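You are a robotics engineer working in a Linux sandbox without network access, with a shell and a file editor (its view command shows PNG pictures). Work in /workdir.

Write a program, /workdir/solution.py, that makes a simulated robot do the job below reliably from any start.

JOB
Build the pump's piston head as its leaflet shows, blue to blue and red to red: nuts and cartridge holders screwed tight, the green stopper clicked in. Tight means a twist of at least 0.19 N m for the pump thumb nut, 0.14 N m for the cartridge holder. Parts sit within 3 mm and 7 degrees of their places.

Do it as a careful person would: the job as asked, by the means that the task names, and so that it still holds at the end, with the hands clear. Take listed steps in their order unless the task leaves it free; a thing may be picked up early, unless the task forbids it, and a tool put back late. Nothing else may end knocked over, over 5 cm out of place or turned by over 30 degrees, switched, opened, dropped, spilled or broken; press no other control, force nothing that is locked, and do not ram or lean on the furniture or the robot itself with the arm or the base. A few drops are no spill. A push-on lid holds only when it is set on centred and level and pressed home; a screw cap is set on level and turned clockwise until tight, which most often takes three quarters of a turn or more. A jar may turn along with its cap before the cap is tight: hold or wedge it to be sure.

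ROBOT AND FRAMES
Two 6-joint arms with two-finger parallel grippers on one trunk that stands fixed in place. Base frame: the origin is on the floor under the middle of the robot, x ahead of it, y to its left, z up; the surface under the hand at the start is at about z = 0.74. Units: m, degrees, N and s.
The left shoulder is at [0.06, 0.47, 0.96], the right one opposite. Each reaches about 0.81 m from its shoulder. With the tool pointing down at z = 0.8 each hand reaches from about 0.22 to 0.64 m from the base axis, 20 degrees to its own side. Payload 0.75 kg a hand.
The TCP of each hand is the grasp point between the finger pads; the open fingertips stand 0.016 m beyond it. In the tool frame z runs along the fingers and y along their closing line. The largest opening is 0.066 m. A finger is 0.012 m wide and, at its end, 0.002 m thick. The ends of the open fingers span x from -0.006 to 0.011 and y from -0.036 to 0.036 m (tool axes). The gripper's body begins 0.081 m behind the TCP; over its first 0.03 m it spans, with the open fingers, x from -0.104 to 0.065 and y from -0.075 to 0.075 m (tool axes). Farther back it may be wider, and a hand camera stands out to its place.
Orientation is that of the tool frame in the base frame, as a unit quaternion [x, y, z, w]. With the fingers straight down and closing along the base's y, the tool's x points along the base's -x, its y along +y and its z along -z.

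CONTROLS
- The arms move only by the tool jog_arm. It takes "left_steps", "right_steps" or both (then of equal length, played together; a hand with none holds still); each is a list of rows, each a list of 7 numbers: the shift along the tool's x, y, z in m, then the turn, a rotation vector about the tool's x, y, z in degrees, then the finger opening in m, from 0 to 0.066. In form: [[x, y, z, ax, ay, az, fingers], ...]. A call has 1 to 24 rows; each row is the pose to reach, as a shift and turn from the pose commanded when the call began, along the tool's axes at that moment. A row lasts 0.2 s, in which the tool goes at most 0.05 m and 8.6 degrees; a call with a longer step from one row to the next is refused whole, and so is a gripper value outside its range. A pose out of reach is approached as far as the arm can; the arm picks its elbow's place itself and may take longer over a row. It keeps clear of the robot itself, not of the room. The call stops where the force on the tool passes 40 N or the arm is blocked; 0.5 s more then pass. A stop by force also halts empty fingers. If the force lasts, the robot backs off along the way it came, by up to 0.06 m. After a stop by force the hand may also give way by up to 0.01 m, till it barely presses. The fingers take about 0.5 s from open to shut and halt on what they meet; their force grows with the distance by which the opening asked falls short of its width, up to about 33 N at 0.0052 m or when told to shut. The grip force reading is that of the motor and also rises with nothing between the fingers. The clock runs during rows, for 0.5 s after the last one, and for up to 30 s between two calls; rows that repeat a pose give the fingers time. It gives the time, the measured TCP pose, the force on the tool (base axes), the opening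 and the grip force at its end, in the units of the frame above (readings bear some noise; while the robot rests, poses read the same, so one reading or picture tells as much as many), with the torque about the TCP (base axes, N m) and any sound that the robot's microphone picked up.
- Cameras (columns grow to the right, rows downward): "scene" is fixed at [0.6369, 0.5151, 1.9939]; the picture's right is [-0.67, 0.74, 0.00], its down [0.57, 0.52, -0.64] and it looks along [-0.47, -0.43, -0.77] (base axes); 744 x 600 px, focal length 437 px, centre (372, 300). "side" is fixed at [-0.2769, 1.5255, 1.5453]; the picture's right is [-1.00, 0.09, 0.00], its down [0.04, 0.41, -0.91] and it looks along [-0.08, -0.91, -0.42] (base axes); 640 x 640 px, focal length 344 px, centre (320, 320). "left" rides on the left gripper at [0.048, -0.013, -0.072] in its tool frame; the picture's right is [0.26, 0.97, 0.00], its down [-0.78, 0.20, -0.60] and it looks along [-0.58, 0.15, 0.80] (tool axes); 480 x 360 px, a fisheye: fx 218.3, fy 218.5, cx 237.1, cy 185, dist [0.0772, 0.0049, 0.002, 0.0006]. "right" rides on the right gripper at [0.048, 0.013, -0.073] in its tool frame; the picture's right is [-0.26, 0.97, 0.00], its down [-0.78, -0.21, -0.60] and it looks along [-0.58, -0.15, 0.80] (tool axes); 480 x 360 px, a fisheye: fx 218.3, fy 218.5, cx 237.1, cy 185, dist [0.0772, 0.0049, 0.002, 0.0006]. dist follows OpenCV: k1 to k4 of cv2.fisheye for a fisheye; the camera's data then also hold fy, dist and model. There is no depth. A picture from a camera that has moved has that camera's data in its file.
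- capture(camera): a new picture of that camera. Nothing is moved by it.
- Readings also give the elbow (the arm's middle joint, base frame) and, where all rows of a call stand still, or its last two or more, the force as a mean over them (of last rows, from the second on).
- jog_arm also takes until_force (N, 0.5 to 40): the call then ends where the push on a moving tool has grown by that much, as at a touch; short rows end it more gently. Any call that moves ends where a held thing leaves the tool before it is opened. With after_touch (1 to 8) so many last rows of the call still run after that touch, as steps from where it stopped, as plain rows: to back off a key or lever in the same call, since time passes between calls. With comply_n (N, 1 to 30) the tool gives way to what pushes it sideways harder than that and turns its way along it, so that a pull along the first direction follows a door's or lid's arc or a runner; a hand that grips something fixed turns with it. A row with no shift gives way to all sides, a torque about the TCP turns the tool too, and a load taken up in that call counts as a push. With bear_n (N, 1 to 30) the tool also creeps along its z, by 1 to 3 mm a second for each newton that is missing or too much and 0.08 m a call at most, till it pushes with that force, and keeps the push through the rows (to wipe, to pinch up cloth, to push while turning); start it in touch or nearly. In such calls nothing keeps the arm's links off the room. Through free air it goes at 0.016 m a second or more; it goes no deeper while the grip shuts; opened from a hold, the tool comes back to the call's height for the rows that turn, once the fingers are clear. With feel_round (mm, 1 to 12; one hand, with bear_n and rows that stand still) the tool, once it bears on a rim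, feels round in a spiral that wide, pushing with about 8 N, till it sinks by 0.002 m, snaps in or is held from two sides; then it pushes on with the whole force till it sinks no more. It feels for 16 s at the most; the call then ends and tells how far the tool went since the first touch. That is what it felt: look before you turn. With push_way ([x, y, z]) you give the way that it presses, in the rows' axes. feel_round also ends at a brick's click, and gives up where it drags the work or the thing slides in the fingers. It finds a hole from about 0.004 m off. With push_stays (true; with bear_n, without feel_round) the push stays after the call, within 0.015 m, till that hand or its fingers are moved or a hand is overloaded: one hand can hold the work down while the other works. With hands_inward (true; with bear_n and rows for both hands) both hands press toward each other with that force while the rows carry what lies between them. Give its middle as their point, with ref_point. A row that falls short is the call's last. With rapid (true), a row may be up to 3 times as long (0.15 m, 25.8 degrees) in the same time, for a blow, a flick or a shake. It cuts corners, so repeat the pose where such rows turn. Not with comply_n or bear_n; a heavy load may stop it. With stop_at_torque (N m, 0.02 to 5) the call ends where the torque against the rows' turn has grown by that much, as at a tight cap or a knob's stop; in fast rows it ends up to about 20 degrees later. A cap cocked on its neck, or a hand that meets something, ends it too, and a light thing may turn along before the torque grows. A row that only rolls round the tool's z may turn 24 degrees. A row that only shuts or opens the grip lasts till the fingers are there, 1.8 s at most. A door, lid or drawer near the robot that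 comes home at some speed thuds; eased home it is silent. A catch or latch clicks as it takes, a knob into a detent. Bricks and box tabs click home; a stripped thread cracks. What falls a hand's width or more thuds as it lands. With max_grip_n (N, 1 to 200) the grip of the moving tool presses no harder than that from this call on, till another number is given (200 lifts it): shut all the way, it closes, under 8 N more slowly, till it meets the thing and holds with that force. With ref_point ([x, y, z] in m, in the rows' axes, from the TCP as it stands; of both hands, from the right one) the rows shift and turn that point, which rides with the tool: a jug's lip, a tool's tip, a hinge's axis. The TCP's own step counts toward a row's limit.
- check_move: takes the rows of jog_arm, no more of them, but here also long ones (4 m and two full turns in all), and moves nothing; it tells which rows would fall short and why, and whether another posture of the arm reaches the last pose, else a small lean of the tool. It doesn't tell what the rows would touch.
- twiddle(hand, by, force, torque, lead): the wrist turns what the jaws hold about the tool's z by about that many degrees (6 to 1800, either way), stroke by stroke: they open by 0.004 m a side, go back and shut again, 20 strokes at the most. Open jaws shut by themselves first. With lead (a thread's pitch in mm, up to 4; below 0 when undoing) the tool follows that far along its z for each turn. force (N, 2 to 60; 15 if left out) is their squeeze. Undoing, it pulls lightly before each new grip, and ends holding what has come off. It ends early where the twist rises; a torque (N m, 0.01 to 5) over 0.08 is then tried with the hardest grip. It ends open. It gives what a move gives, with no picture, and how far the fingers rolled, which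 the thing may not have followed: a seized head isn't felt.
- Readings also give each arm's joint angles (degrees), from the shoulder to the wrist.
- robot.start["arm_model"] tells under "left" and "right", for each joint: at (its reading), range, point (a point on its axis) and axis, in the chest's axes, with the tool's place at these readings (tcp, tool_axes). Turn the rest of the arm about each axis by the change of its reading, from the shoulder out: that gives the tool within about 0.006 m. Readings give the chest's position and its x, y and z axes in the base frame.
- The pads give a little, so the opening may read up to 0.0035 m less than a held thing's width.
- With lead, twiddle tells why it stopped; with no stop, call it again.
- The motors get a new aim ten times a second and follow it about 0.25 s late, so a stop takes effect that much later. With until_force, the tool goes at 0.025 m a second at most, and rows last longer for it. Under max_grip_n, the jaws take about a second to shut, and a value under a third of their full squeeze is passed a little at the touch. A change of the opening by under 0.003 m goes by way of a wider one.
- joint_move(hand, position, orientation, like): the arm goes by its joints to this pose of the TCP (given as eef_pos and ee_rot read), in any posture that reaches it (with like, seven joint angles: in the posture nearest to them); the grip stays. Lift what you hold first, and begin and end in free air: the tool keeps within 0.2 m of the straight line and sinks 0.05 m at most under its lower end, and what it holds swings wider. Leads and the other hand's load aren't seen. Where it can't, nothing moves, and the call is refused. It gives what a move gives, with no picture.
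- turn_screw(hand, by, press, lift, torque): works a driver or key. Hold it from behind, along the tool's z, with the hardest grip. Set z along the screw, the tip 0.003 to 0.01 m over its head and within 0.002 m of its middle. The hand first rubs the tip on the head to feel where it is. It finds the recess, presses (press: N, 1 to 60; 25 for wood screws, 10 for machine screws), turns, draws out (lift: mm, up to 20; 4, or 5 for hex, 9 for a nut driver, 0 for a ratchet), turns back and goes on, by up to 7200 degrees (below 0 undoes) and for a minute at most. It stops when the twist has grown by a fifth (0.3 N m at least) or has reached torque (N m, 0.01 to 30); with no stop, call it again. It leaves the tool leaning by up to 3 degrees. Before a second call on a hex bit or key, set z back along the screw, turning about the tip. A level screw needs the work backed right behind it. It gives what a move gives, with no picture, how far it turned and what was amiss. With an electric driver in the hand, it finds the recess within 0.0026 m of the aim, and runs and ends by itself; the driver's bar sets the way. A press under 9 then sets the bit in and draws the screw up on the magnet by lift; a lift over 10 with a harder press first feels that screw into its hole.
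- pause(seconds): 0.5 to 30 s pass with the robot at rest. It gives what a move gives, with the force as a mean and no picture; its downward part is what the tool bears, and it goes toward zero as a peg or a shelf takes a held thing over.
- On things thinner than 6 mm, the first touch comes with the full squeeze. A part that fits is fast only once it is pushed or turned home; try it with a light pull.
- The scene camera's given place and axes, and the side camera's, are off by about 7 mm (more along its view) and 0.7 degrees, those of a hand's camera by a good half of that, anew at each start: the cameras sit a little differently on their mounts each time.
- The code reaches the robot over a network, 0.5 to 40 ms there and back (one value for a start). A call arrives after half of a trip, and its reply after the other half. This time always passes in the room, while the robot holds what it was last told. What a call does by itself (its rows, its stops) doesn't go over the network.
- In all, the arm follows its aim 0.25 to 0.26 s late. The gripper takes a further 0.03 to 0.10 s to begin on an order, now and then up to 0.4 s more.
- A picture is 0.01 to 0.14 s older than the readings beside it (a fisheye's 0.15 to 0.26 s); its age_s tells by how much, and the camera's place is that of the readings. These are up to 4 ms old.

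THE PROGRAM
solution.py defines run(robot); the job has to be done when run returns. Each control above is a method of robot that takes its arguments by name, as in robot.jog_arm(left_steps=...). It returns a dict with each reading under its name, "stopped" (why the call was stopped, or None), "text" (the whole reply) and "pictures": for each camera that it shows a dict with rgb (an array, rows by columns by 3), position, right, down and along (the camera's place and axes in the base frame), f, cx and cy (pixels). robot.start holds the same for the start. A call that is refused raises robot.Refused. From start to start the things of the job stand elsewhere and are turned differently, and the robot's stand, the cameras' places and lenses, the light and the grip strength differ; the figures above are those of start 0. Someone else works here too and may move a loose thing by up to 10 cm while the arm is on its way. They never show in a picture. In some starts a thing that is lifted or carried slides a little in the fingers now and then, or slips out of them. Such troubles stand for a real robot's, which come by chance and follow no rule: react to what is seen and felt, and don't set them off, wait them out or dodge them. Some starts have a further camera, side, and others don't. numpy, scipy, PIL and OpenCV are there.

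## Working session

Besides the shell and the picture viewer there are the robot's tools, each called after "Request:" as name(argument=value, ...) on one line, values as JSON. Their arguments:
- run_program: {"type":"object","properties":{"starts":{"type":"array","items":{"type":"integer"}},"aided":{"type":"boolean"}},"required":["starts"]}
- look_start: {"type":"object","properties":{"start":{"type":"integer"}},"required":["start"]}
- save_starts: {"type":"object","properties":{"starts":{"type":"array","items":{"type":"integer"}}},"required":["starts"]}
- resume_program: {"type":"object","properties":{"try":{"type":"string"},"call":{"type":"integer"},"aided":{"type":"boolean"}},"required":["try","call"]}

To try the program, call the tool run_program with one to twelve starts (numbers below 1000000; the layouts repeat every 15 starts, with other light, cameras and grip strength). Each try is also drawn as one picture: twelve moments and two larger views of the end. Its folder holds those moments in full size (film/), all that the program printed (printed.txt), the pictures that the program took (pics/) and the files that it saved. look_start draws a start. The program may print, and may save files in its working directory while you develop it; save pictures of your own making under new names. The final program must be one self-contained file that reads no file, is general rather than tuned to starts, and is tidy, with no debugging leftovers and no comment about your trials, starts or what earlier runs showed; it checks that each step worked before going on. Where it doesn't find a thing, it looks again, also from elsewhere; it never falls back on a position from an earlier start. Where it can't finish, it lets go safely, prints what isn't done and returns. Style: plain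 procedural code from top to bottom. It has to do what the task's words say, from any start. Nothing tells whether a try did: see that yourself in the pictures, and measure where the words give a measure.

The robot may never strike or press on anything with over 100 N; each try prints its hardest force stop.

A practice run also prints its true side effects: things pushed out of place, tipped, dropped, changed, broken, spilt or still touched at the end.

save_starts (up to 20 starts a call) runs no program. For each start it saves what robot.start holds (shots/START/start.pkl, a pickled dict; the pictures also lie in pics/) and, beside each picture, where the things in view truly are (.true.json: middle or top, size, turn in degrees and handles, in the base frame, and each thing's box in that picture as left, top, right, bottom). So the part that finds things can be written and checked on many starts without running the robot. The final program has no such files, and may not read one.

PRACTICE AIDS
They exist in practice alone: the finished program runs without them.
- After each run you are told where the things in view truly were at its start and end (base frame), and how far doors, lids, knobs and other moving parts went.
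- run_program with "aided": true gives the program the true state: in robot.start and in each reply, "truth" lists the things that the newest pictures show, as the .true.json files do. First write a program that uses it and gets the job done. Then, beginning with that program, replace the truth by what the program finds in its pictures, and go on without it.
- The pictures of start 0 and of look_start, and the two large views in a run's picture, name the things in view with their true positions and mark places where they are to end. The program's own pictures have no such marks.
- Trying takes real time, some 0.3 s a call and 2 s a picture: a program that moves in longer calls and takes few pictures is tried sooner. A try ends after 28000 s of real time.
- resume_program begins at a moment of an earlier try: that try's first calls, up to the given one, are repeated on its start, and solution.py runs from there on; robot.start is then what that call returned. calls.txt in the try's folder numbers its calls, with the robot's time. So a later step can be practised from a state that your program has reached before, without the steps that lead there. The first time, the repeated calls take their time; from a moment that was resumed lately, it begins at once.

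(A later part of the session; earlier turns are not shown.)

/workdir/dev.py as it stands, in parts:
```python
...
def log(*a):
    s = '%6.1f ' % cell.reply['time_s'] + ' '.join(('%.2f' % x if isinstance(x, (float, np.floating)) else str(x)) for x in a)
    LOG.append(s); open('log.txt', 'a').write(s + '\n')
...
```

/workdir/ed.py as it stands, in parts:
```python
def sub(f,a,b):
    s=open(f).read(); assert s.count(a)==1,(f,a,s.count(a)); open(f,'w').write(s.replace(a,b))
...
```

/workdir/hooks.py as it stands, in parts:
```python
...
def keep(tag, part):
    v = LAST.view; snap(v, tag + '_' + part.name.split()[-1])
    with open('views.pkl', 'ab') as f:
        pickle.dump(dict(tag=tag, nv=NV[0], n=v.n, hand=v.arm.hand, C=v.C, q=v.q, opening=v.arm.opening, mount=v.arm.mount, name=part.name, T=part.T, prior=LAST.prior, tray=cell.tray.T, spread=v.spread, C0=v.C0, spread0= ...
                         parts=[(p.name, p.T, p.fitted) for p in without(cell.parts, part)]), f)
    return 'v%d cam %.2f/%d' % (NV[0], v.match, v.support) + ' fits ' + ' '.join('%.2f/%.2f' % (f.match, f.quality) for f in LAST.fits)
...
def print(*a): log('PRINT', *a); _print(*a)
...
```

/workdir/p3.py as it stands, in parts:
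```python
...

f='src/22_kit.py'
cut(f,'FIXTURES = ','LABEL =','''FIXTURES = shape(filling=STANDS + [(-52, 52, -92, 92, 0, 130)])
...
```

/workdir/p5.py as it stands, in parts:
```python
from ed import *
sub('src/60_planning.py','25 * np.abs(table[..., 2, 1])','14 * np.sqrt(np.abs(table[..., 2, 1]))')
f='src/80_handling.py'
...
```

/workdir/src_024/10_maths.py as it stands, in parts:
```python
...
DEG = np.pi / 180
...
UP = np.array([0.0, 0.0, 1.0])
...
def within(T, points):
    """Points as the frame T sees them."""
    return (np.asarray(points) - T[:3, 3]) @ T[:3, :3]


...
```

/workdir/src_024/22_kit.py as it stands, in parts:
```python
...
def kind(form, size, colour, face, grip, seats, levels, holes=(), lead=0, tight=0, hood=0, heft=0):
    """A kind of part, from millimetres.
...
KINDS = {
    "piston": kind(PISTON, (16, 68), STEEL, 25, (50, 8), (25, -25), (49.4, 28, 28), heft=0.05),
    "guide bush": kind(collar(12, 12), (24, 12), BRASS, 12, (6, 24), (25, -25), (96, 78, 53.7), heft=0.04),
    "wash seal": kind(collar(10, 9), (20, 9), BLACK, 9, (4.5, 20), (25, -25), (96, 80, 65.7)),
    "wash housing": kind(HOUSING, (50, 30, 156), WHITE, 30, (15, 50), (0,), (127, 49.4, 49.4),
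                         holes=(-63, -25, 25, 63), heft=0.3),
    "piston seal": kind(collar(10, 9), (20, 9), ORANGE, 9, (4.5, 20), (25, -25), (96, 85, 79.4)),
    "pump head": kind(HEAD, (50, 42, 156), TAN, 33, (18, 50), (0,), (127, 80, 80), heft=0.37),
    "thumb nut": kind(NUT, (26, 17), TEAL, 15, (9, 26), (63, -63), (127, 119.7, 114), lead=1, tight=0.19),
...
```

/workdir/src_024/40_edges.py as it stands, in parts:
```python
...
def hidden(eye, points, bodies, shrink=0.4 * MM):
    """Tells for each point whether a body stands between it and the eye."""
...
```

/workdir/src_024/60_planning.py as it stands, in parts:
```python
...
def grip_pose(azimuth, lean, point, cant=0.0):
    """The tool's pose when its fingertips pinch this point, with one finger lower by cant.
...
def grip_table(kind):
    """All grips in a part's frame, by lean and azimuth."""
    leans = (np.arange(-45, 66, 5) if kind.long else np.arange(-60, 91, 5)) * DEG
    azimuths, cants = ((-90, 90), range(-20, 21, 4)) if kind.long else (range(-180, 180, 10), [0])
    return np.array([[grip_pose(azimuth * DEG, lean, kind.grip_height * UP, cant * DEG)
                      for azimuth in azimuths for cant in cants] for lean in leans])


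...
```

```bash
cd /workdir && cat > g2.py <<'E'
import glob,re,sys
for r in sys.argv[1:]:
  for f in sorted(glob.glob(f'runs/{r}_start*/log.txt')):
    n=int(f.split('start')[1].split('/')[0]); cur=None
    for l in open(f):
        if ' TAKE ' in l:
            m=re.search(r'TAKE (wash housing|pump head) (\w+) cost (\S+) direct (True).*lean (\S+) cant (\S+)',l); cur=m; k=0
        elif cur and ' hold ' in l and k==0:
            k+=1; print(n,cur[1][:4],cur[2][0],cur[5],re.sub(r' +',' ',l[l.find('hold')+5:l.find(' at ')]))
E
python3 g2.py 023 024 | sort -k2,2 -k4,4n; cat src/40_edges.py
```

```text
86 pump l 15 v42 cam 0.99/75 fits 0.66/0.64 0.66/0.64 0.66/0.64 moved [ 0. -0.12 0.32 0.13 -0.02 -0.02] camjump [ 0.05 0.09 -0.04]
99 pump r 25 v45 cam 0.95/66 fits 0.61/0.47 0.62/0.48 0.62/0.48 moved [ 0.08 -0.11 -0.07 0.05 0.09 -0.1 ] camjump [0.05 0.09 0.84]
79 pump r 30 v39 cam 0.94/65 fits 0.65/0.46 0.65/0.46 0.65/0.46 moved [ 0.07 -0.04 -0.18 0.17 0.1 -0.02] camjump [-0.74 0.35 0.07]
77 pump l 35 v43 cam 0.91/84 fits 0.59/0.56 0.65/0.62 0.65/0.62 moved [-0.04 -0.9 0.17 -0.11 0.03 -0.11] camjump [0.48 0.3 0.07]
82 pump r 35 v38 cam 0.95/55 fits 0.54/0.38 0.61/0.44 0.61/0.44 moved [ 0.23 0.61 0.65 -0.04 -0.69 -0.1 ] camjump [-0.15 0.37 -0.05]
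92 pump l 35 v42 cam 0.96/47 fits 0.52/0.48 0.57/0.52 0.56/0.52 moved [ 0.06 -0.19 0.59 -0.34 -0.06 -0.01] camjump [-0.19 0.04 0.11]
104 pump l 40 v43 cam 0.89/40 fits 0.46/0.28 0.57/0.34 0.58/0.35 moved [ 0.19 -0.21 -0.41 -0.39 0.03 0.35] camjump [-0.26 0.15 -0.08]
75 pump r 40 v39 cam 0.97/64 fits 0.58/0.35 0.60/0.36 0.60/0.36 moved [ 0.17 0.09 -0.08 -0.11 -0.4 -0.1 ] camjump [-0.31 0.47 0.1 ]
76 pump r 40 v38 cam 0.88/49 fits 0.60/0.36 0.60/0.36 0.59/0.36 moved [ 0.04 0.88 -0.57 0.03 -0.22 -0.06] camjump [-0.16 0.5 0.1 ]
78 pump l 40 v48 cam 0.97/60 fits 0.45/0.27 0.49/0.29 0.48/0.29 moved [-0.09 -0.41 -0.04 -0.03 0.97 -0.07] camjump [-0.3 0.52 0.08]
83 pump r 40 v42 cam 0.98/56 fits 0.59/0.35 0.64/0.39 0.65/0.39 moved [-0.08 -0.38 0.47 0.09 0.24 0.05] camjump [-0. -0.07 -0.1 ]
87 pump r 40 v38 cam 0.98/43 fits 0.63/0.39 0.62/0.39 0.62/0.39 moved [-0.03 0.27 0.24 0.14 0.19 -0.11] camjump [ 0.04 0.11 -0.04]
89 pump l 40 v45 cam 0.92/45 fits 0.55/0.53 0.56/0.54 0.55/0.53 moved [ 0.37 0.39 0.28 -0.1 -0.08 0.13] camjump [-0.12 0.05 0. ]
90 pump r 40 v38 cam 0.98/53 fits 0.60/0.36 0.60/0.36 0.63/0.38 moved [-0.12 0.23 -0.15 0.02 0.57 0.1 ] camjump [0.03 0.11 0.05]
93 pump l 40 v46 cam 0.98/61 fits 0.53/0.32 0.55/0.33 0.55/0.33 moved [ 0.31 -0.8 -0.04 -0.39 0.01 0.26] camjump [-0.04 0.43 -0.1 ]
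103 pump r 45 v43 cam 0.99/44 fits 0.63/0.38 0.63/0.38 0.63/0.38 moved [-0. 0.84 -0.41 0.03 0.05 0.14] camjump [-0.24 0.01 0.16]
88 pump r 45 v43 cam 0.98/46 fits 0.54/0.33 0.55/0.33 0.55/0.33 moved [-0.02 0.6 -0.25 -0.07 0.01 -0. ] camjump [-0.3 -0.07 0.07]
100 pump r 55 v50 cam 0.00/0 fits 0.37/0.22 0.59/0.35 0.68/0.41 moved [-0.57 1.67 -4.02 -3.4 -0.22 0.41] camjump [0. 0. 0.]
100 pump r 55 v61 cam 0.00/0 fits 0.50/0.30 0.47/0.28 0.55/0.33 moved [-0.99 -0.38 0.19 0.18 0.4 0.95] camjump [-0. 0. -0.]
80 pump r 55 v42 cam 0.99/28 fits 0.35/0.21 0.59/0.36 0.61/0.36 moved [-2.43 0.54 -1.22 -0.91 1.34 0.65] camjump [-0.19 0.08 0.14]
81 pump r 55 v65 cam 0.00/0 fits 0.55/0.33 0.57/0.34 0.61/0.37 moved [ 0.64 0.47 1.97 1.25 -0.15 -0.54] camjump [ 0. -0. 0.]
85 pump r 55 v57 cam 0.00/0 fits 0.04/0.03 0.04/0.02 0.03/0.02 moved [-0.3 0.15 -0.09 0.3 1.27 1.25] camjump [-0. 0. 0.]
95 pump r 55 v118 cam 0.00/0 fits 0.50/0.30 0.53/0.32 0.54/0.32 moved [-0.06 0.34 0.44 0.24 -0.04 0.16] camjump [0. 0. 0.]
95 pump r 55 v45 cam 0.00/0 fits 0.43/0.26 0.53/0.32 0.55/0.33 moved [-2.06 -1. 0.9 0.14 0.03 1.63] camjump [ 0. -0. 0.]
95 pump r 55 v79 cam 0.00/0 fits 0.51/0.30 0.51/0.31 0.67/0.40 moved [-6.27 -3.42 0.51 0.16 -0.32 -1.46] camjump [ 0. -0. 0.]
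95 pump r 55 v83 cam 0.00/0 fits 0.45/0.27 0.59/0.36 0.61/0.36 moved [-0.2 -3.87 0.39 0.49 0.43 -0.2 ] camjump [0. 0. 0.]
96 pump r 55 v62 cam 0.00/0 fits 0.45/0.27 0.54/0.32 0.64/0.39 moved [ 0.15 1.91 0.83 0.55 -0.27 0.33] camjump [0. 0. 0.]
86 wash l 15 v26 cam 0.99/74 fits 0.81/0.55 0.81/0.55 0.83/0.60 moved [ 0.07 0.27 0.26 -0.05 -0.16 0.04] camjump [-0.06 0.38 0.07]
92 wash l 30 v26 cam 0.92/60 fits 0.71/0.43 0.71/0.43 0.71/0.42 moved [ 0.03 -0.4 -0.23 0.1 -0.46 -0.16] camjump [0.44 0.33 0.1 ]
75 wash l 35 v27 cam 0.97/59 fits 0.62/0.37 0.65/0.39 0.70/0.42 moved [-0.06 -0.22 -0.12 0.04 -0.11 -0.24] camjump [-0.04 0.1 -0.1 ]
77 wash l 35 v26 cam 0.94/91 fits 0.76/0.53 0.75/0.53 0.75/0.53 moved [ 0.16 -0.51 0.1 0.08 -0.48 0.02] camjump [ 0.68 0.98 -0.37]
79 wash l 35 v26 cam 0.97/55 fits 0.77/0.53 0.80/0.55 0.80/0.55 moved [ 0.06 0.49 -0.14 0.19 -0.69 0.02] camjump [-0.06 0.25 -0.1 ]
82 wash l 35 v26 cam 0.87/48 fits 0.68/0.56 0.68/0.56 0.68/0.57 moved [ 0.09 -0.32 -0.16 0.08 -0.59 -0.12] camjump [-0.09 0.06 -0.04]
83 wash l 35 v26 cam 0.94/51 fits 0.68/0.43 0.72/0.44 0.72/0.44 moved [ 0.05 -0.03 0.08 0. -0.51 -0.16] camjump [ 0.09 -0.18 0.03]
87 wash l 35 v26 cam 0.97/56 fits 0.74/0.45 0.75/0.47 0.75/0.47 moved [ 0.06 0.16 -0.04 0.06 -0.24 -0.02] camjump [-0.07 0.2 -0.11]
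90 wash l 35 v26 cam 0.93/60 fits 0.80/0.54 0.79/0.54 0.79/0.54 moved [-0.17 0.3 0.19 0.1 0.09 0.04] camjump [ 0.34 0.36 -0.15]
103 wash r 40 v30 cam 0.98/42 fits 0.78/0.59 0.78/0.59 0.78/0.59 moved [ 0.22 0.6 0.46 0.65 -0.6 -0.16] camjump [0.21 0.15 0.06]
76 wash l 40 v26 cam 0.90/61 fits 0.65/0.39 0.70/0.42 0.70/0.42 moved [-0.17 0.38 0.21 0.22 0.55 0.07] camjump [ 0.32 -0.15 0.97]
78 wash l 45 v30 cam 0.00/0 fits 0.50/0.48 0.56/0.53 0.59/0.55 moved [ 0.1 -0.04 0.13 -0.08 0.31 0.09] camjump [ 0. -0. 0.]
88 wash r 45 v31 cam 0.98/42 fits 0.56/0.34 0.66/0.40 0.66/0.40 moved [ 0.09 1.34 -0.08 0.22 -0.18 -0.03] camjump [-0.09 0.02 0.12]
89 wash l 45 v29 cam 0.95/35 fits 0.51/0.47 0.53/0.49 0.57/0.54 moved [-0. 0.36 0.24 0.08 -0. 0.06] camjump [-0.1 0.04 -0.07]
100 wash r 50 v38 cam 0.98/36 fits 0.56/0.49 0.67/0.59 0.67/0.60 moved [-0.11 1.41 0.38 0.19 0.38 -0.07] camjump [-0.37 0.01 0.13]
104 wash l 50 v27 cam 0.00/0 fits 0.65/0.39 0.65/0.39 0.64/0.39 moved [-0.16 0.09 0.27 -0.13 0. -0.03] camjump [ 0. -0. 0.]
81 wash r 50 v49 cam 0.00/0 fits 0.53/0.32 0.64/0.38 0.63/0.38 moved [-0.07 1.39 0.3 0.14 -0.2 0.07] camjump [0. 0. 0.]
93 wash l 50 v30 cam 0.00/0 fits 0.39/0.24 0.65/0.39 0.69/0.42 moved [-0.11 -1.55 1.15 -0.11 0.35 0.47] camjump [-0. -0. 0.]
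96 wash r 50 v46 cam 0.00/0 fits 0.60/0.46 0.63/0.48 0.63/0.48 moved [0.01 0.37 0.27 0.21 0.07 0.14] camjump [-0. 0. -0.]
99 wash l 50 v27 cam 0.00/0 fits 0.52/0.49 0.57/0.57 0.59/0.57 moved [ 0.31 -1.03 0.03 0.14 -0.17 0.24] camjump [ 0. 0. -0.]
100 wash l 55 v31 cam 0.00/0 fits 0.09/0.06 0.26/0.17 0.40/0.27 moved [ 0.23 -4.47 4.1 -3.03 -1.1 0.75] camjump [0. 0. 0.]
80 wash l 55 v26 cam 0.00/0 fits 0.17/0.12 0.52/0.39 0.40/0.26 moved [ 0.45 -1.61 0.75 -0.6 -1.54 0.84] camjump [-0. -0. 0.]
85 wash l 55 v38 cam 0.00/0 fits 0.57/0.34 0.63/0.38 0.75/0.45 moved [ 0.31 -1.89 0.58 -0.24 0.24 -0.02] camjump [0. 0. 0.]
95 wash l 55 v29 cam 0.00/0 fits 0.03/0.02 0.03/0.02 0.03/0.02 moved [-0.19 -0.02 -0.01 -0.04 0.89 -0.83] camjump [ 0. 0. -0.]

# ---------------------------------------------------------------- fitting shapes to pictures

def project(view, points):
    """Pixels at which a fisheye view shows points."""
    local = within(view.C, points)
    radius = np.hypot(local[..., 0], local[..., 1]) + 1e-12
    angle = np.arctan2(radius, local[..., 2])
    bent = angle * np.polyval([*view.dist[::-1], 1], np.minimum(angle, 1.6) ** 2)
    return view.centre + view.focal * local[..., :2] * (bent / radius)[..., None]


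def sight(view, pixels):
    """Directions in which a view looks at pixels."""
    flat = (np.asarray(pixels, float) - view.centre) / view.focal
    angles = np.linspace(0, 1.6, 400)
    angle = np.interp(length(flat), angles * np.polyval([*view.dist[::-1], 1], angles ** 2), angles)[..., None]
    return np.concatenate([unit(flat) * np.sin(angle), np.cos(angle)], -1) @ view.C[:3, :3].T


def sample(image, pixels):
    """Bilinear samples at a table of pixels; zero outside the picture."""
    pixels = np.asarray(pixels, np.float32)
    return cv2.remap(image, pixels[..., 0], pixels[..., 1], cv2.INTER_LINEAR)


def hidden(eye, points, bodies, shrink=0.4 * MM):
    """Tells for each point whether a body stands between it and the eye."""
    covered = np.zeros(len(points), bool)
    for body in bodies:
        start = within(body.T, eye)
        ray = within(body.T, points) - start + 1e-12
        for box in body.shape.boxes:
            a, b = (box[:3] - box[3:] + shrink - start) / ray, (box[:3] + box[3:] - shrink - start) / ray
            covered |= np.maximum(np.minimum(a, b).max(1), 0) < np.minimum(np.maximum(a, b).min(1), 1)
        flat = ray[:, 0] ** 2 + ray[:, 1] ** 2
        for x, y, z0, z1, r0, r1 in body.shape.cones:
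            offset = start[:2] - (x, y)
            middle = -(ray[:, :2] @ offset) / flat
            half = np.sqrt(np.maximum(middle ** 2 - (offset @ offset - (min(r0, r1) - shrink) ** 2) / flat, 0))
            a, b = (z0 + shrink - start[2]) / ray[:, 2], (z1 - shrink - start[2]) / ray[:, 2]
            covered |= (np.maximum(np.maximum(middle - half, np.minimum(a, b)), 0)
                        < np.minimum(np.minimum(middle + half, np.maximum(a, b)), 1))
    return covered


def contours(body, eye):
    """Points, directions and numbers of the edges that a body turns to the eye."""
    local = within(body.T, eye)
    edges = body.shape.edges
    towards = local - edges[:, :3]
    edges = edges[~(((towards * edges[:, 6:9]).sum(1) > 0) & ((towards * edges[:, 9:12]).sum(1) > 0))]
    points, ways, numbers = [edges[:, :3]], [edges[:, 3:6]], [edges[:, 12]]
    for index, (x, y, z0, z1, r0, r1) in enumerate(body.shape.cones):
        ratio = (r0 + (r1 - r0) * (local[2] - z0) / (z1 - z0)) / length(local[:2] - (x, y))
        for side in (-1, 1) if abs(ratio) < 0.9 else ():
            angle = heading(local[:2] - (x, y)) + side * np.arccos(ratio)
            a, b = (np.array([x + r * np.cos(angle), y + r * np.sin(angle), z]) for r, z in ((r0, z0), (r1, z1)))
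            n = max(2, int((z1 - z0) / MM))
            points.append(a + np.outer((np.arange(n) + 0.5) / n, b - a))
            ways.append(np.tile(unit(b - a), (n, 1)))
            numbers.append(np.full(n, 500 + 2 * index + (side > 0)))
    return carried(body.T, np.vstack(points)), np.vstack(ways) @ body.T[:3, :3].T, np.concatenate(numbers)


def visible_edges(view, bodies, blockers, spacing):
    """Edge points of the bodies that the view shows, about spacing pixels apart."""
    eye = view.C[:3, 3]
    found = [contours(body, eye) for body in bodies]
    points, ways = np.vstack([f[0] for f in found]), np.vstack([f[1] for f in found])
    numbers = np.concatenate([f[2] + 1000 * i for i, f in enumerate(found)])
    pixels = project(view, points)
    run = np.cumsum(np.minimum(length(np.diff(pixels, axis=0, prepend=pixels[:1])), spacing)) // spacing
    keep = np.flatnonzero((np.diff(run, prepend=-1) > 0) & (sample(view.clear, pixels[None])[0] > 0.99))
    keep = keep[~hidden(eye, points[keep], bodies)]
    keep = keep[~hidden(eye, points[keep], blockers, -0.3 * MM)]
    return points[keep], ways[keep], numbers[keep]


def edge_responses(view, points, ways, reach):
    """How sharply the picture changes across each edge point, in half-pixel steps out to reach."""
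    pixels = project(view, points)
    along = unit(project(view, points + 1e-4 * ways) - pixels)
    across = along[:, ::-1] * (1, -1)
    line = pixels[:, None] + np.arange(-2 * reach - 1, 2 * reach + 2)[:, None] / 2 * across[:, None]
    profile = sum(sample(view.image, line + shift * along[:, None]) for shift in (-1.2, 0, 1.2)) / 3
    response = length(profile[:, 2:] - profile[:, :-2]) / view.grain
    return pixels, across, response, sample(view.clear, line[:, 1:-1]) > 0.5


def edge_peaks(response, clear, reach):
    """Offsets and merits of the strongest few edges along each line."""
    before, here, after = response[:, :-2], response[:, 1:-1], response[:, 2:]
    strength = np.where((here > before) & (here >= after) & clear[:, 1:-1], here, 0)
    offset = (np.arange(here.shape[1]) + 1 + 0.5 * (after - before) / np.maximum(2 * here - before - after, 1e-6)) / 2
    best = np.argsort(-strength, axis=1)[:, :2 + reach // 3]
    strength = np.take_along_axis(strength, best, 1)
    merit = strength ** 2 / (strength ** 2 + 4) * (strength > 1) * (strength / (strength[:, :1] + 1e-6)) ** 0.35
    return np.clip(np.take_along_axis(offset, best, 1) - reach, -reach, reach), merit


def register(sets, centre, mean, covariance, reach):
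    """The small rigid step about centre that lays edge points onto the edges in their pictures.

    sets holds (view, points, directions). Several guesses drawn from the prior are refined together
    and the best one is kept. Gives the step, its covariance and each point's merit.
    """
    slopes, offsets, merits = [], [], []
    for view, points, ways in sets:
        pixels, across, response, clear = edge_responses(view, points, ways, reach)
        slope = np.stack([((project(view, points + 1e-5 * e) - pixels) * across).sum(1) / 1e-5 for e in np.eye(3)], 1)
        slopes.append(np.c_[slope, np.cross(points - centre, slope)])
        offset, merit = edge_peaks(response, clear, reach)
        offsets.append(offset)
        merits.append(merit)
    root = np.linalg.cholesky(covariance)
    slope, merit = np.vstack(slopes), np.vstack(merits).astype(np.float32)
    offset = (np.vstack(offsets) - (slope @ mean)[:, None]).astype(np.float32)
    slope = slope @ root
    outer = (slope[:, :, None] * slope[:, None, :]).reshape(-1, 36)
    # Neighbouring points share their errors, so many points count for less than their number.
    trust = 1 / (0.25 + len(slope) / 250)
    guesses = np.linalg.solve(root, -mean)[None]
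    widths = [1.5, 1.0, 0.7, 0.7]
    if reach > 4:
        guesses = np.vstack([guesses, np.random.default_rng(0).normal(size=(10 * reach, 6))])
        widths = [reach / 5 + 1, reach / 6 + 1, reach / 10 + 1, 1.5] + widths
    rows = np.arange(len(slope))
    for width in widths:
        miss = offset - (guesses @ slope.T).astype(np.float32)[:, :, None]
        fits = merit * np.exp(np.float32(-0.5 / width ** 2) * miss ** 2)
        weight, aim = fits.max(2), offset[rows, fits.argmax(2)]
        order = np.argsort(0.5 * (guesses ** 2).sum(1) - trust * weight.sum(1))[:max(4, len(guesses) // 2)]
        weight, aim = weight[order], aim[order]
        normal = trust * (weight @ outer).reshape(-1, 6, 6) + np.eye(6)
        guesses = np.linalg.solve(normal, trust * ((weight * aim) @ slope)[:, :, None])[:, :, 0]
    return mean + root @ guesses[0], root @ np.linalg.inv(normal[0]) @ root.T, weight[0]


def fit_camera(view, landmarks, blockers, covariance, reaches=(8, 3)):
    """Corrects view.C so that the landmarks fit the picture. Sets view.spread and view.match."""
    prior = view.C
    view.spread, view.match, view.support = covariance, 0.0, 0.0
    for reach in reaches:
        points, ways, _ = visible_edges(view, landmarks, blockers, 3 if reach < 5 else 6)
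        if len(points) < 15:
            return
        step, view.spread, merit = register([(view, points, ways)], view.C[:3, 3], step_between(prior, view.C),
                                            covariance, reach)
        view.C = moved(view.C, -step)
        view.match, view.support = merit.mean(), merit.sum()


def fit_body(views, form, prior, covariance, blockers, reaches=(8, 3)):
    """Where a shape stands, from views that are located. Gives its pose, spread and match."""
    body = SimpleNamespace(shape=form, T=prior, spread=covariance, match=0.0)
    for reach in reaches:
        sets = [(view, *visible_edges(view, [body], blockers, 1.5 if reach < 5 else 2.5)[:2]) for view in views]
        sets = [each for each in sets if len(each[1]) > 5]
        if not sets:
            break
        step, body.spread, merit = register(sets, body.T[:3, 3], step_between(body.T, prior), covariance, reach)
        body.T, body.match = moved(body.T, step), merit.sum() / max(len(merit), 40)
    return body


def develop(picture, camera):
    """A view: the smoothed picture with its lens, its grain and the camera's pose."""
    rgb = picture["rgb"].astype(np.float32)
    view = SimpleNamespace(C=camera, focal=np.array([picture["f"], picture["fy"]]), dist=np.array(picture["dist"]),
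                           centre=np.array([picture["cx"], picture["cy"]]), image=cv2.GaussianBlur(rgb, (0, 0), 0.6))
    rows, columns = np.indices(rgb.shape[:2])
    inside = length((np.dstack([columns, rows]) - view.centre) / view.focal) < 1.13
    inside[:2], inside[-2:], inside[:, :2], inside[:, -2:] = False, False, False, False
    view.clear = inside.astype(np.float32)
    view.grain = 1.0 + 0.7 * np.median(length(np.diff(view.image[40:-40:3, 60:-60], axis=1)))
    return view
```

```bash
cd /workdir && cat dev.py; cat src/50_finding.py src/70_survey.py
```

```text
import pickle, time, json, traceback
np.set_printoptions(precision=2, suppress=True, linewidth=200)
LOG = []
def log(*a):
    s = '%6.1f ' % cell.reply['time_s'] + ' '.join(('%.2f' % x if isinstance(x, (float, np.floating)) else str(x)) for x in a)
    LOG.append(s); open('log.txt', 'a').write(s + '\n')
def mmdeg(s): return np.r_[s[:3] / MM, s[3:] / DEG]
def intray(T): return mmdeg(step_between(np.eye(4), inverse(cell.tray.T) @ T))
def ptray(T): return np.r_[within(cell.tray.T, T[:3, 3]) / MM, T[:2, 2] / DEG]
NV = [0]
def snap(v, name, bodies=None):
    im = cv2.resize(v.image.astype('u1')[..., ::-1].copy(), None, fx=2, fy=2, interpolation=cv2.INTER_CUBIC)
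    bodies = [cell.tray] + cell.parts if bodies is None else bodies
    if bodies:
        for q in project(v, visible_edges(v, bodies, [], 2)[0]): im[int(round(q[1] * 2 + .5)), int(round(q[0] * 2 + .5))] = (255, 0, 255)
    NV[0] += 1
    cv2.imwrite('v%03d_%s.jpg' % (NV[0], name.replace(' ', '_')), im[::-1, ::-1], [cv2.IMWRITE_JPEG_QUALITY, 93])
def err(arm): return mmdeg(pose_error(arm, arm.q))
import re as _re
class Spy:
    def __init__(s, robot, n=0): s.r = robot; s.n = n; s.start = robot.start; s.Refused = robot.Refused; s.seen = set()
    def __getattr__(s, name):
        def f(**k):
            s.n += 1; r = getattr(s.r, name)(**k)
            for line in r['text'].split('\n'):
                key = _re.sub(r'[-\d.]+', '#', line)
                if name != 'capture' and not _re.match(r'(left_|right_|time_s|chest|left joints|right joints)', line) and (key not in s.seen or _re.search('short|sound|heard|stop|click|thud|slid|left the', line)):
                    s.seen.add(key); log('   TEXT', s.n, name, line[:400])
            return r
        return f
def save_state():
    d = dict(vars(cell)); d.pop('robot'); d.pop('reply'); pickle.dump(d, open('state_%d.pkl' % cell.robot.n, 'wb')); log('STATE', cell.robot.n)
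def load_state(robot, run, n):
    vars(cell).update(pickle.load(open(f'/workdir/runs/{run}/state_{n}.pkl', 'rb'))); cell.robot = Spy(robot, n); take_readings(robot.start)
    for k in KINDS.values(): k.table = grip_table(k)
    if not hasattr(cell, 'drive'): cell.drive = SimpleNamespace(name='drive block', T=cell.tray.T, shape=DRIVE, fitted=True); cell.parts.append(cell.drive)
    for p in without(cell.parts, cell.drive): p.kind = KINDS[p.name]; p.shape = p.kind.shape
    for a in cell.arms.values(): weigh_fixes(a)
    cell.tray.shape = TRAY; cell.table.shape = TABLE

# ---------------------------------------------------------------- finding things

def find_tray(views):
    """The tray's pose, roughly, from where the views show green on the table; None if they show too little."""
    pitch = 5 * MM
    places = plan_grid((0.1, -0.7), (0.95, 0.7), pitch)
    points = np.dstack([places, np.full(places.shape[:2], TRAY_FLOOR)])
    green, seen = 0, 0.5
    for view in views:
        pixels = project(view, points)
        colours, clear = sample(view.image, pixels), sample(view.clear, pixels)
        table = colours[(clear > 0.99) & (places[..., 0] > 0.28) & (np.abs(places[..., 1]) < 0.55)]
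        r, g, b = np.moveaxis(colours / np.percentile(table, 80, axis=0), -1, 0)
        green, seen = green + clear * (((g > 1.14 * r) & (g > 0.97 * b)) - 0.3), seen + clear
    best, found = 0.15, None
    for yaw in np.arange(-30, 31) * DEG:
        local = plan_grid((-0.4, -0.4), (0.401, 0.401), pitch) @ rot_z(yaw)[:2, :2]
        inside = ((local > TRAY_LOW) & (local < TRAY_HIGH)).all(-1)
        score = cv2.filter2D(green / seen, -1, inside / inside.sum(), borderType=cv2.BORDER_CONSTANT)
        if score.max() > best:
            best, found = score.max(), pose(points.reshape(-1, 3)[score.argmax()], rot_z(yaw))
    return found


def find_leaflet(views):
    """Fits the leaflet, which leans back behind the tray."""
    views = nearest_views(views, carried(cell.tray.T, (0.18, 0, 0.05)), 8)
    guesses = [cell.tray.T @ pose((0.16, y, -2 * MM), rot_y(28 * DEG)) for y in np.linspace(-0.2, 0.2, 9)]
    return max((fit_body(views, LEAFLET, guess, spread((20, 25, 1), (0.1, 1, 4)), [cell.drive], (24, 8, 3))
                for guess in guesses), key=lambda body: body.match)


def nearest_views(views, point, count=6):
    showing = [view for view in views if sample(view.clear, project(view, point)[None, None])[0, 0] > 0.99]
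    return sorted(showing, key=lambda view: length(view.C[:3, 3] - point))[:count]


def coloured(view, colour):
    """1 where a view shows this colour, else 0."""
    (hue, saturation, value), (hues, saturations, values) = np.moveaxis(view.tint, -1, 0), colour
    return view.clear * (((hue - hues[0]) % 360 <= hues[1] - hues[0]) & (value >= values[0]) & (value < values[1])
                         & (saturation >= saturations[0]) & (saturation < saturations[1]))


def colour_share(views, points, colour, blockers=()):
    """The share of these points' images that have the colour; a half if none is in sight."""
    hits, seen = 0.05, 0.1
    for view in views:
        pixels = project(view, points)[None]
        free = ~hidden(view.C[:3, 3], points, blockers)
        hits, seen = hits + sample(coloured(view, colour), pixels)[0] @ free, seen + sample(view.clear, pixels)[0] @ free
    return hits / seen


def inner_points(kind):
    """Points inside a part, which show its colour from all sides."""
    return np.array([(0.6 * kind.radius * np.cos(a), 0.6 * max(kind.radius, kind.long / 2) * np.sin(a), z)
                     for a in np.arange(8) * np.pi / 4 for z in kind.face * np.array([0.8, 1])])


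def likely_places(views, kind, places, lying):
    """A map of how much each place looks like this kind of part, and the part's likely heading there."""
    points = floor_points(places, kind.radius + stand_heights(places) if lying else kind.face)
    colour, dots, total = 0, 0, 1e-3
    for view in views:
        pixels, ray = project(view, points), view.C[:3, 3] - points
        weight = sample(view.clear, pixels) * (0.2 * ray[..., 2] / (ray ** 2).sum(-1)) ** 3
        colour, total = colour + weight * sample(coloured(view, kind.colour), pixels), total + weight
        dots = dots + weight * sample(view.dots, pixels)
    pitch = places[1, 0, 0] - places[0, 0, 0]
    half = np.array([kind.radius, (kind.height if lying else kind.long) / 2])
    size = (int(length(half) / pitch) + 7) * pitch
    yaws = np.arange(0, 180, 5 if kind.long else 15 if lying else 180) * DEG
    scores = []
    for yaw in yaws:
        local = plan_grid((-size, -size), (size + pitch / 2, size + pitch / 2), pitch) @ rot_z(yaw)[:2, :2]
        beyond = (np.abs(local) - half).max(-1) if half[1] else length(local) - kind.radius
        face, around = beyond < -MM, (beyond > 3 * MM) & (beyond < 9 * MM)
        contrast = 1 - cv2.filter2D(colour / total, -1, around / around.sum())
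        if len(kind.holes) and not lying:
            holes = sum(length(local - (0, y)) < 2.1 * MM for y in kind.holes)
            contrast = 0.3 * contrast + np.clip(
                3 * cv2.filter2D(dots / total, -1, holes / holes.sum() - 1.5 * face / face.sum()), 0, 0.7)
        scores.append(contrast * cv2.filter2D(colour / total, -1, face / face.sum()))
    return np.max(scores, 0), yaws[np.argmax(scores, 0)]


def resting_poses(kind, place, yaw, lying):
    """The ways in which a part may rest at a place, each with its spread."""
    level = pose(floor_points(place), cell.tray.T[:3, :3] @ rot_z(yaw))
    if lying:
        return [(level @ pose((rise + kind.radius) * UP, rot_x(side * np.pi / 2)) @ pose(-kind.height / 2 * UP),
                 spread((5, 5, 1.5), (3, 3, 8))) for side in (-1, 1) for rise in {0, stand_heights(place)}]
    if kind.long:
        return [(level @ pose(axes=rot_z(turn)), spread((3, 3, 1), (0.7, 0.7, 3))) for turn in (0, np.pi)]
    poses = [(level, spread((2.5, 2.5, 0.3), 0.2))]
    beyond = np.r_[place - TRAY_HIGH, TRAY_LOW - place]
    if abs(beyond.max()) < kind.radius + 5 * MM and kind.height < 2 * kind.radius:
        outward = rot_z(beyond.argmax() * np.pi / 2)
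        poses += [(level @ pose((kind.height / 2 + 3 * MM) * UP, outward @ rot_y(lean * DEG)) @ pose(-kind.height / 2 * UP),
                   spread(2.5, 8)) for lean in (-12, 18, 38)]
    return poses


def fit_part(views, name, prior, covariance, blockers, reaches=(8, 3, 3)):
    """A part fitted to views. Its quality tells how well edges and colour agree with them."""
    kind = KINDS[name]
    part = fit_body(views, kind.shape, prior, covariance, blockers, reaches)
    part.name, part.kind, part.fitted = name, kind, False
    part.colouring = colour_share(views, carried(part.T, inner_points(kind)), kind.colour, blockers)
    part.quality = part.match * (0.6 + 0.4 * part.colouring)
    return part


def fit_seated(views, name, seat, highest, blockers):
    """A part on its guide: straight, anywhere from its seat up to this height over it, or cocked at the entry."""
    kind = KINDS[name]
    doubt = spread((0.3, 0.3, 1.5), 0.4 if kind.long else 1)
    fits = [fit_part(views, name, shifted(seat, height * UP), doubt, blockers, (4, 3, 3))
            for height in np.arange(0, max(highest, 0) + 4 * MM, 3 * MM)]
    if not kind.long:
        fits.append(fit_part(views, name, shifted(seat, kind.entry * UP), spread(1.5, (8, 8, 1)), blockers, (16, 8, 3, 3)))
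        fits[-1].quality -= 0.06
    return max(fits, key=lambda fit: fit.quality)


def dot_share(views, T):
    """How well the pump head's blue and red dots show where they would with the head at T."""
    return np.mean([colour_share(views, carried(T, np.array([(-18.5, y, 33.5)]) * MM), colour)
                    for y, colour in ((25, BLUE), (-25, RED))])


def detect(views, name, lying=False):
    """The places where the views may show a part of this kind that is not yet known, best first."""
    kind, pitch = KINDS[name], 2 * MM
    places = plan_grid((-0.26, -0.58), (0.3, 0.58), pitch)
    score, yaws = likely_places(views, kind, places, lying)
    known, stout = [cell.leaflet, cell.tray] + cell.parts, kind.radius > 9 * MM
    middles = floor_points(places, (8 * MM if stout else 12 * MM) + lying * stand_heights(places))
    taken = gaps(np.dstack([middles, np.full(score.shape, stout * 5 * MM)]), known) < 0
    behind = within(cell.leaflet.T, floor_points(places))
    score[taken | ((behind[..., 0] > 0) & (np.abs(behind[..., 1]) < 0.21))] = 0
    candidates = [(place, 0, 0.6) for place in PISTON_STANDS if name == "piston" and not lying]
    while len(candidates) < 5 and score.max() > 0.12:
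        best = np.unravel_index(score.argmax(), score.shape)
        candidates.append((places[best], yaws[best], score[best]))
        score[length(places - places[best]) < max(2 * kind.radius, lying * kind.height / 2)] = 0
    found = []
    for place, yaw, likeness in candidates:
        near = nearest_views(views, floor_points(place, kind.face))
        fits = [fit_part(near, name, *each, known) for each in resting_poses(kind, place, yaw, lying)]
        part = max(fits, key=lambda fit: fit.quality * (1.15 if tilt(fit.T) < DEG else 1)
                   + (dot_share(near, fit.T) if name == "pump head" else 0))
        part.score = part.match * np.sqrt(part.colouring * likeness)
        found.append(part)
    return sorted(found, key=lambda part: -part.score)


def missing(name):
    """How many parts of this kind are not accounted for."""
    return len(KINDS[name].seats) - sum(part.name == name for part in cell.parts)


def take_stock(views):
    """Lists the loose parts that the views show: standing before lying ones, large and plain ones first."""
    cell.parts = [part for part in cell.parts if part.fitted]
    names = sorted(KINDS, key=lambda name: (not KINDS[name].long, KINDS[name].colour[1][0] == 0, -KINDS[name].height))
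    pale_spots = SimpleNamespace(T=cell.tray.T, shape=PALE_SPOTS)
    for lying, name in itertools.product((False, True), names):
        kind = KINDS[name]
        if not missing(name) or (lying and kind.long):
            continue
        for part in detect(views, name, lying):
            others = cell.parts + [pale_spots] * (lying and kind.colour == STEEL)
            apart = gaps(np.r_[carried(part.T, kind.height / 2 * UP), 0], others) > 4 * MM
            if missing(name) and apart and part.score > (0.45 if kind.long else 0.33):
                cell.parts.append(part)

# ---------------------------------------------------------------- surveying

# The spots on its own side of the tray at which each hand looks.
SPOTS = np.array([(-0.1, 0.2), (-0.1, 0.05), (-0.22, 0.05), (-0.22, 0.22), (-0.22, 0.38), (-0.08, 0.38),
                  (0.05, 0.38), (0.05, 0.22), (0.05, 0.06)])


def viewpoint(arm, spot, height):
    """A free tool pose, as steep as can be and at least this high over a spot, that points at it, or None."""
    for rise, lean in itertools.product((0, 0.03, 0.06), np.arange(-5, 61, 5) * DEG):
        axes = hand_axes(heading(spot - arm.shoulder), lean)
        T = pose(spot - axes[:, 2] * (height + rise) / np.cos(lean), axes)
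        if leeway(motor_angles(arm, T)) > 4 * DEG and gaps(placed_balls(T, hand_balls(WIDEST)), obstacles()).min() > 0.025:
            return T
    return None


def tour(spots, height):
    """Has each hand in turn look at the spots on its side. Gives the views."""
    views = []
    for arm in cell.arms.values():
        park(cell.arms[OTHER[arm.hand]])
        arm.asked = WIDEST
        for spot in floor_points(spots * (1, SIDE[arm.hand])):
            goal = viewpoint(arm, spot, height + 0.04 * (not arm.fixes))
            if goal is not None:
                travel(arm, goal)
                views.append(look(arm))
    return views


def meet_tray():
    """Finds the cameras' mounts and, roughly, the tray. Until it is fitted, the leaflet counts as a wall behind it."""
    pictures = {hand: [cell.robot.start["pictures"][hand]] for hand in HANDS}
    views = [hand_view(arm, pictures[hand][0]) for hand, arm in cell.arms.items()]
    for x, y in ((0.36, 0.26), (0.42, 0.18), (0.32, 0.4)):
        for hand, arm in cell.arms.items():
            restate(arm, posture(arm, pose((x, y * SIDE[hand], 1.02), hand_axes(-15 * DEG * SIDE[hand], 0))))
            pictures[hand].append(cell.robot.capture(camera=hand)["pictures"][hand])
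            fit_mount(arm, pictures[hand])
            views.append(hand_view(arm, pictures[hand][-1]))
        T = find_tray(views)
        if T is not None:
            cell.tray.T = cell.table.T = cell.drive.T = T
            cell.leaflet = SimpleNamespace(T=T @ pose((0.12, 0, 0), rot_y(28 * DEG)),
                                           shape=shape(filling=[(0, 20, -400, 400, 0, 300)]))
            return
    raise Trouble("the kit's tray is not to be seen")


def recentre(views):
    """Moves the tray, with all that was located on it, to where the readings of both arms put it on average."""
    fixes = [(fix, chain(arm, fix.q)[0]) for arm in cell.arms.values() for fix in arm.fixes]
    if not all(arm.fixes for arm in cell.arms.values()):
        raise Trouble("a hand's camera can't make out the tray")
    read = np.array([T[:3, 3] for _, T in fixes]) * (1, 1, 0)
    seen = read + np.array([fix.error[:3] for fix, _ in fixes]) * (1, 1, 0)
    a, b = seen - seen.mean(0), read - read.mean(0)
    correction = pose(read.mean(0), rot_z(np.arctan2(np.cross(a, b)[:, 2].sum(), (a * b).sum()))) @ pose(-seen.mean(0))
    cell.tray.T = cell.table.T = cell.drive.T = correction @ cell.tray.T
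    for fix, T in fixes:
        fix.error = step_between(T, correction @ moved(T, fix.error))
    for view in views:
        view.C = correction @ view.C
    for arm in cell.arms.values():
        weigh_fixes(arm)


def refit_drive(views):
    """The drive block stands loose on the tray. If it has slid, all that is fitted has gone with it."""
    seen = fit_body(nearest_views(views, cell.drive.T[:3, 3]), DRIVE, cell.drive.T, spread((6, 6, 0.1), (0.05, 0.05, 4)),
                    without(cell.parts, cell.drive), (24, 8, 3, 3))
    slide = seen.T @ inverse(cell.drive.T)
    if seen.match > 0.5 and length(step_between(cell.drive.T, seen.T) / np.repeat((1.5 * MM, DEG), 3)) > 1:
        for part in cell.parts:
            if part.fitted:
                part.T = slide @ part.T


def survey(name=None, y=None):
    """Finds all loose parts, looking again from elsewhere while any is missing.

    The first survey also finds the leaflet. A later one gives the named part if that sits over its seat at y.
    """
    views, seated = [], None
    for shift, height in (((0, 0), 0.18), ((0.06, 0.08), 0.14)):
        views += tour(SPOTS + shift, height)
        if not name:
            recentre(views)
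            leaflet = find_leaflet(views)
            if leaflet.match > 0.5:
                cell.leaflet = leaflet
        elif not seated:
            refit_drive(views)
            seat = seat_pose(name, y)
            seen = fit_seated(nearest_views(views, seat[:3, 3]), name, seat, KINDS[name].release + 6 * MM,
                              [cell.tray] + [part for part in cell.parts if part.fitted])
            if seen.match > 0.52 and seen.quality > 0.38:
                seated, seen.fitted = seen, True
                cell.parts.append(seated)
        take_stock(views)
        if not any(map(missing, KINDS)):
            break
    return seated
```

```bash
cd /workdir && python3 - <<'E'
from ed import *
sub('22_kit.py','WHITE, 30, (15, 50)','WHITE, 30, (21, 50)')
sub('22_kit.py','TAN, 33, (18, 50)','TAN, 33, (25, 50)')
sub('60_planning.py','''    return np.array([[grip_pose(azimuth * DEG, lean, kind.grip_height * UP, cant * DEG)
''','''    return np.array([[grip_pose(azimuth * DEG, lean, (kind.grip_height - kind.radius * abs(cant) * DEG) * UP, cant * DEG)
''')
sub('40_edges.py','''    """Edge points of the bodies that the view shows, about spacing pixels apart."""''','''    """Edge points of the bodies that the view shows, about spacing pixels apart. It shows nothing that is very near."""''')
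sub('40_edges.py','''    keep = keep[~hidden(eye, points[keep], bodies)]
''','''    keep = keep[~hidden(eye, points[keep], bodies) & (within(view.C, points[keep])[:, 2] > 0.034)]
''')
E
cat ed.py; grep -n "STEPS\|RESUME" hooks.py
```

```text
def sub(f,a,b):
    s=open(f).read(); assert s.count(a)==1,(f,a,s.count(a)); open(f,'w').write(s.replace(a,b))
def cut(f,a,b,new):
    s=open(f).read(); i=s.index(a); j=s.index(b,i) if b else len(s); open(f,'w').write(s[:i]+new+s[j:])
90:RESUME = None
96:        if RESUME:
97:            load_state(robot, *RESUME); s0, f0, step = survey, fit, cell.step; order = [(n, y) for n, k in KINDS.items() for y in k.seats]
99:            fit = lambda n, y: f0(n, y) if order.index(step) <= order.index((n, y)) < order.index(step) + STEPS else None
103:STEPS = 99Traceback (most recent call last):
  File "<stdin>", line 2, in <module>
  File "/workdir/ed.py", line 2, in sub
    s=open(f).read(); assert s.count(a)==1,(f,a,s.count(a)); open(f,'w').write(s.replace(a,b))
      ~~~~^^^
FileNotFoundError: [Errno 2] No such file or directory: '22_kit.py'
```

```bash
cd /workdir && python3 - <<'E'
from ed import *
sub('src/22_kit.py','WHITE, 30, (15, 50)','WHITE, 30, (21, 50)')
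sub('src/22_kit.py','TAN, 33, (18, 50)','TAN, 33, (25, 50)')
sub('src/60_planning.py','''    return np.array([[grip_pose(azimuth * DEG, lean, kind.grip_height * UP, cant * DEG)
''','''    return np.array([[grip_pose(azimuth * DEG, lean, (kind.grip_height - kind.radius * abs(cant) * DEG) * UP, cant * DEG)
''')
sub('src/40_edges.py','''    """Edge points of the bodies that the view shows, about spacing pixels apart."""''','''    """Edge points of the bodies that the view shows, about spacing pixels apart. It shows nothing that is very near."""''')
sub('src/40_edges.py','''    keep = keep[~hidden(eye, points[keep], bodies)]
''','''    keep = keep[~hidden(eye, points[keep], bodies) & (within(view.C, points[keep])[:, 2] > 0.034)]
''')
E
sed -n 85,110p hooks.py
cat > r.py <<'E'
_fit10 = fit
def fit(n, y):
    if list(KINDS).index(n) <= 5: _fit10(n, y)
E
python3 build.py dev.py hooks.py r.py; python3 t5.py 3 5 6 9 10 14
```

```text
    cell.step = (name, y); save_state(); log('FIT', name, y); return old(name, y)
@wrap('wake')
def _(old, robot): old(Spy(robot))
_print = print
def print(*a): log('PRINT', *a); _print(*a)
RESUME = None
@wrap('run')
def _(old, robot):
    global wake, meet_tray, survey, fit
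    t0 = time.time()
    try:
        if RESUME:
            load_state(robot, *RESUME); s0, f0, step = survey, fit, cell.step; order = [(n, y) for n, k in KINDS.items() for y in k.seats]
            wake = lambda r: None; meet_tray = lambda: None; survey = lambda *a: s0(*a) if a else None
            fit = lambda n, y: f0(n, y) if order.index(step) <= order.index((n, y)) < order.index(step) + STEPS else None
        old(robot)
    except Exception: log(traceback.format_exc()); _print('CRASH', traceback.format_exc()[-300:])
    log('END real', time.time() - t0, 'cpu', time.process_time())
STEPS = 99
1916 lines
3 10s hous:L5/11@0,452 L40/5@0,461 head:R30/12@0,551 L45/4@0,465 [L25 30..-100][R45 90..0][L40 20..-100][L30 -20..-70]
5 5s hous:L55/8@0,535 head:R55/7@0,535 [L45 20..-100][R45 100..-20][L50 10..-90][R45 90..0]
6 12s hous:L51/32@8,568 R55/9@0,544 head:R5/21@0,586 R55/7@0,476 [R50 80..0][R30 90..-30][R45 80..-10][R35 80..-10]
9 5s hous:L50/6@0,474 head:R30/2@0,489 [L35 10..-100][R0 170..-120][R45 110..-20][R25 110..-30]
10 4s hous:L55/8@0,535 head:R55/7@0,535 [L45 20..-100][R45 100..-20][L50 10..-90][R45 90..0]
14 7s seal:L25/9 hous:L40/5@0,534 head:R25/12@0,532 L45/4@0,505 [L25 30..-100][R45 90..0][L40 20..-100][L30 -20..-70]
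```

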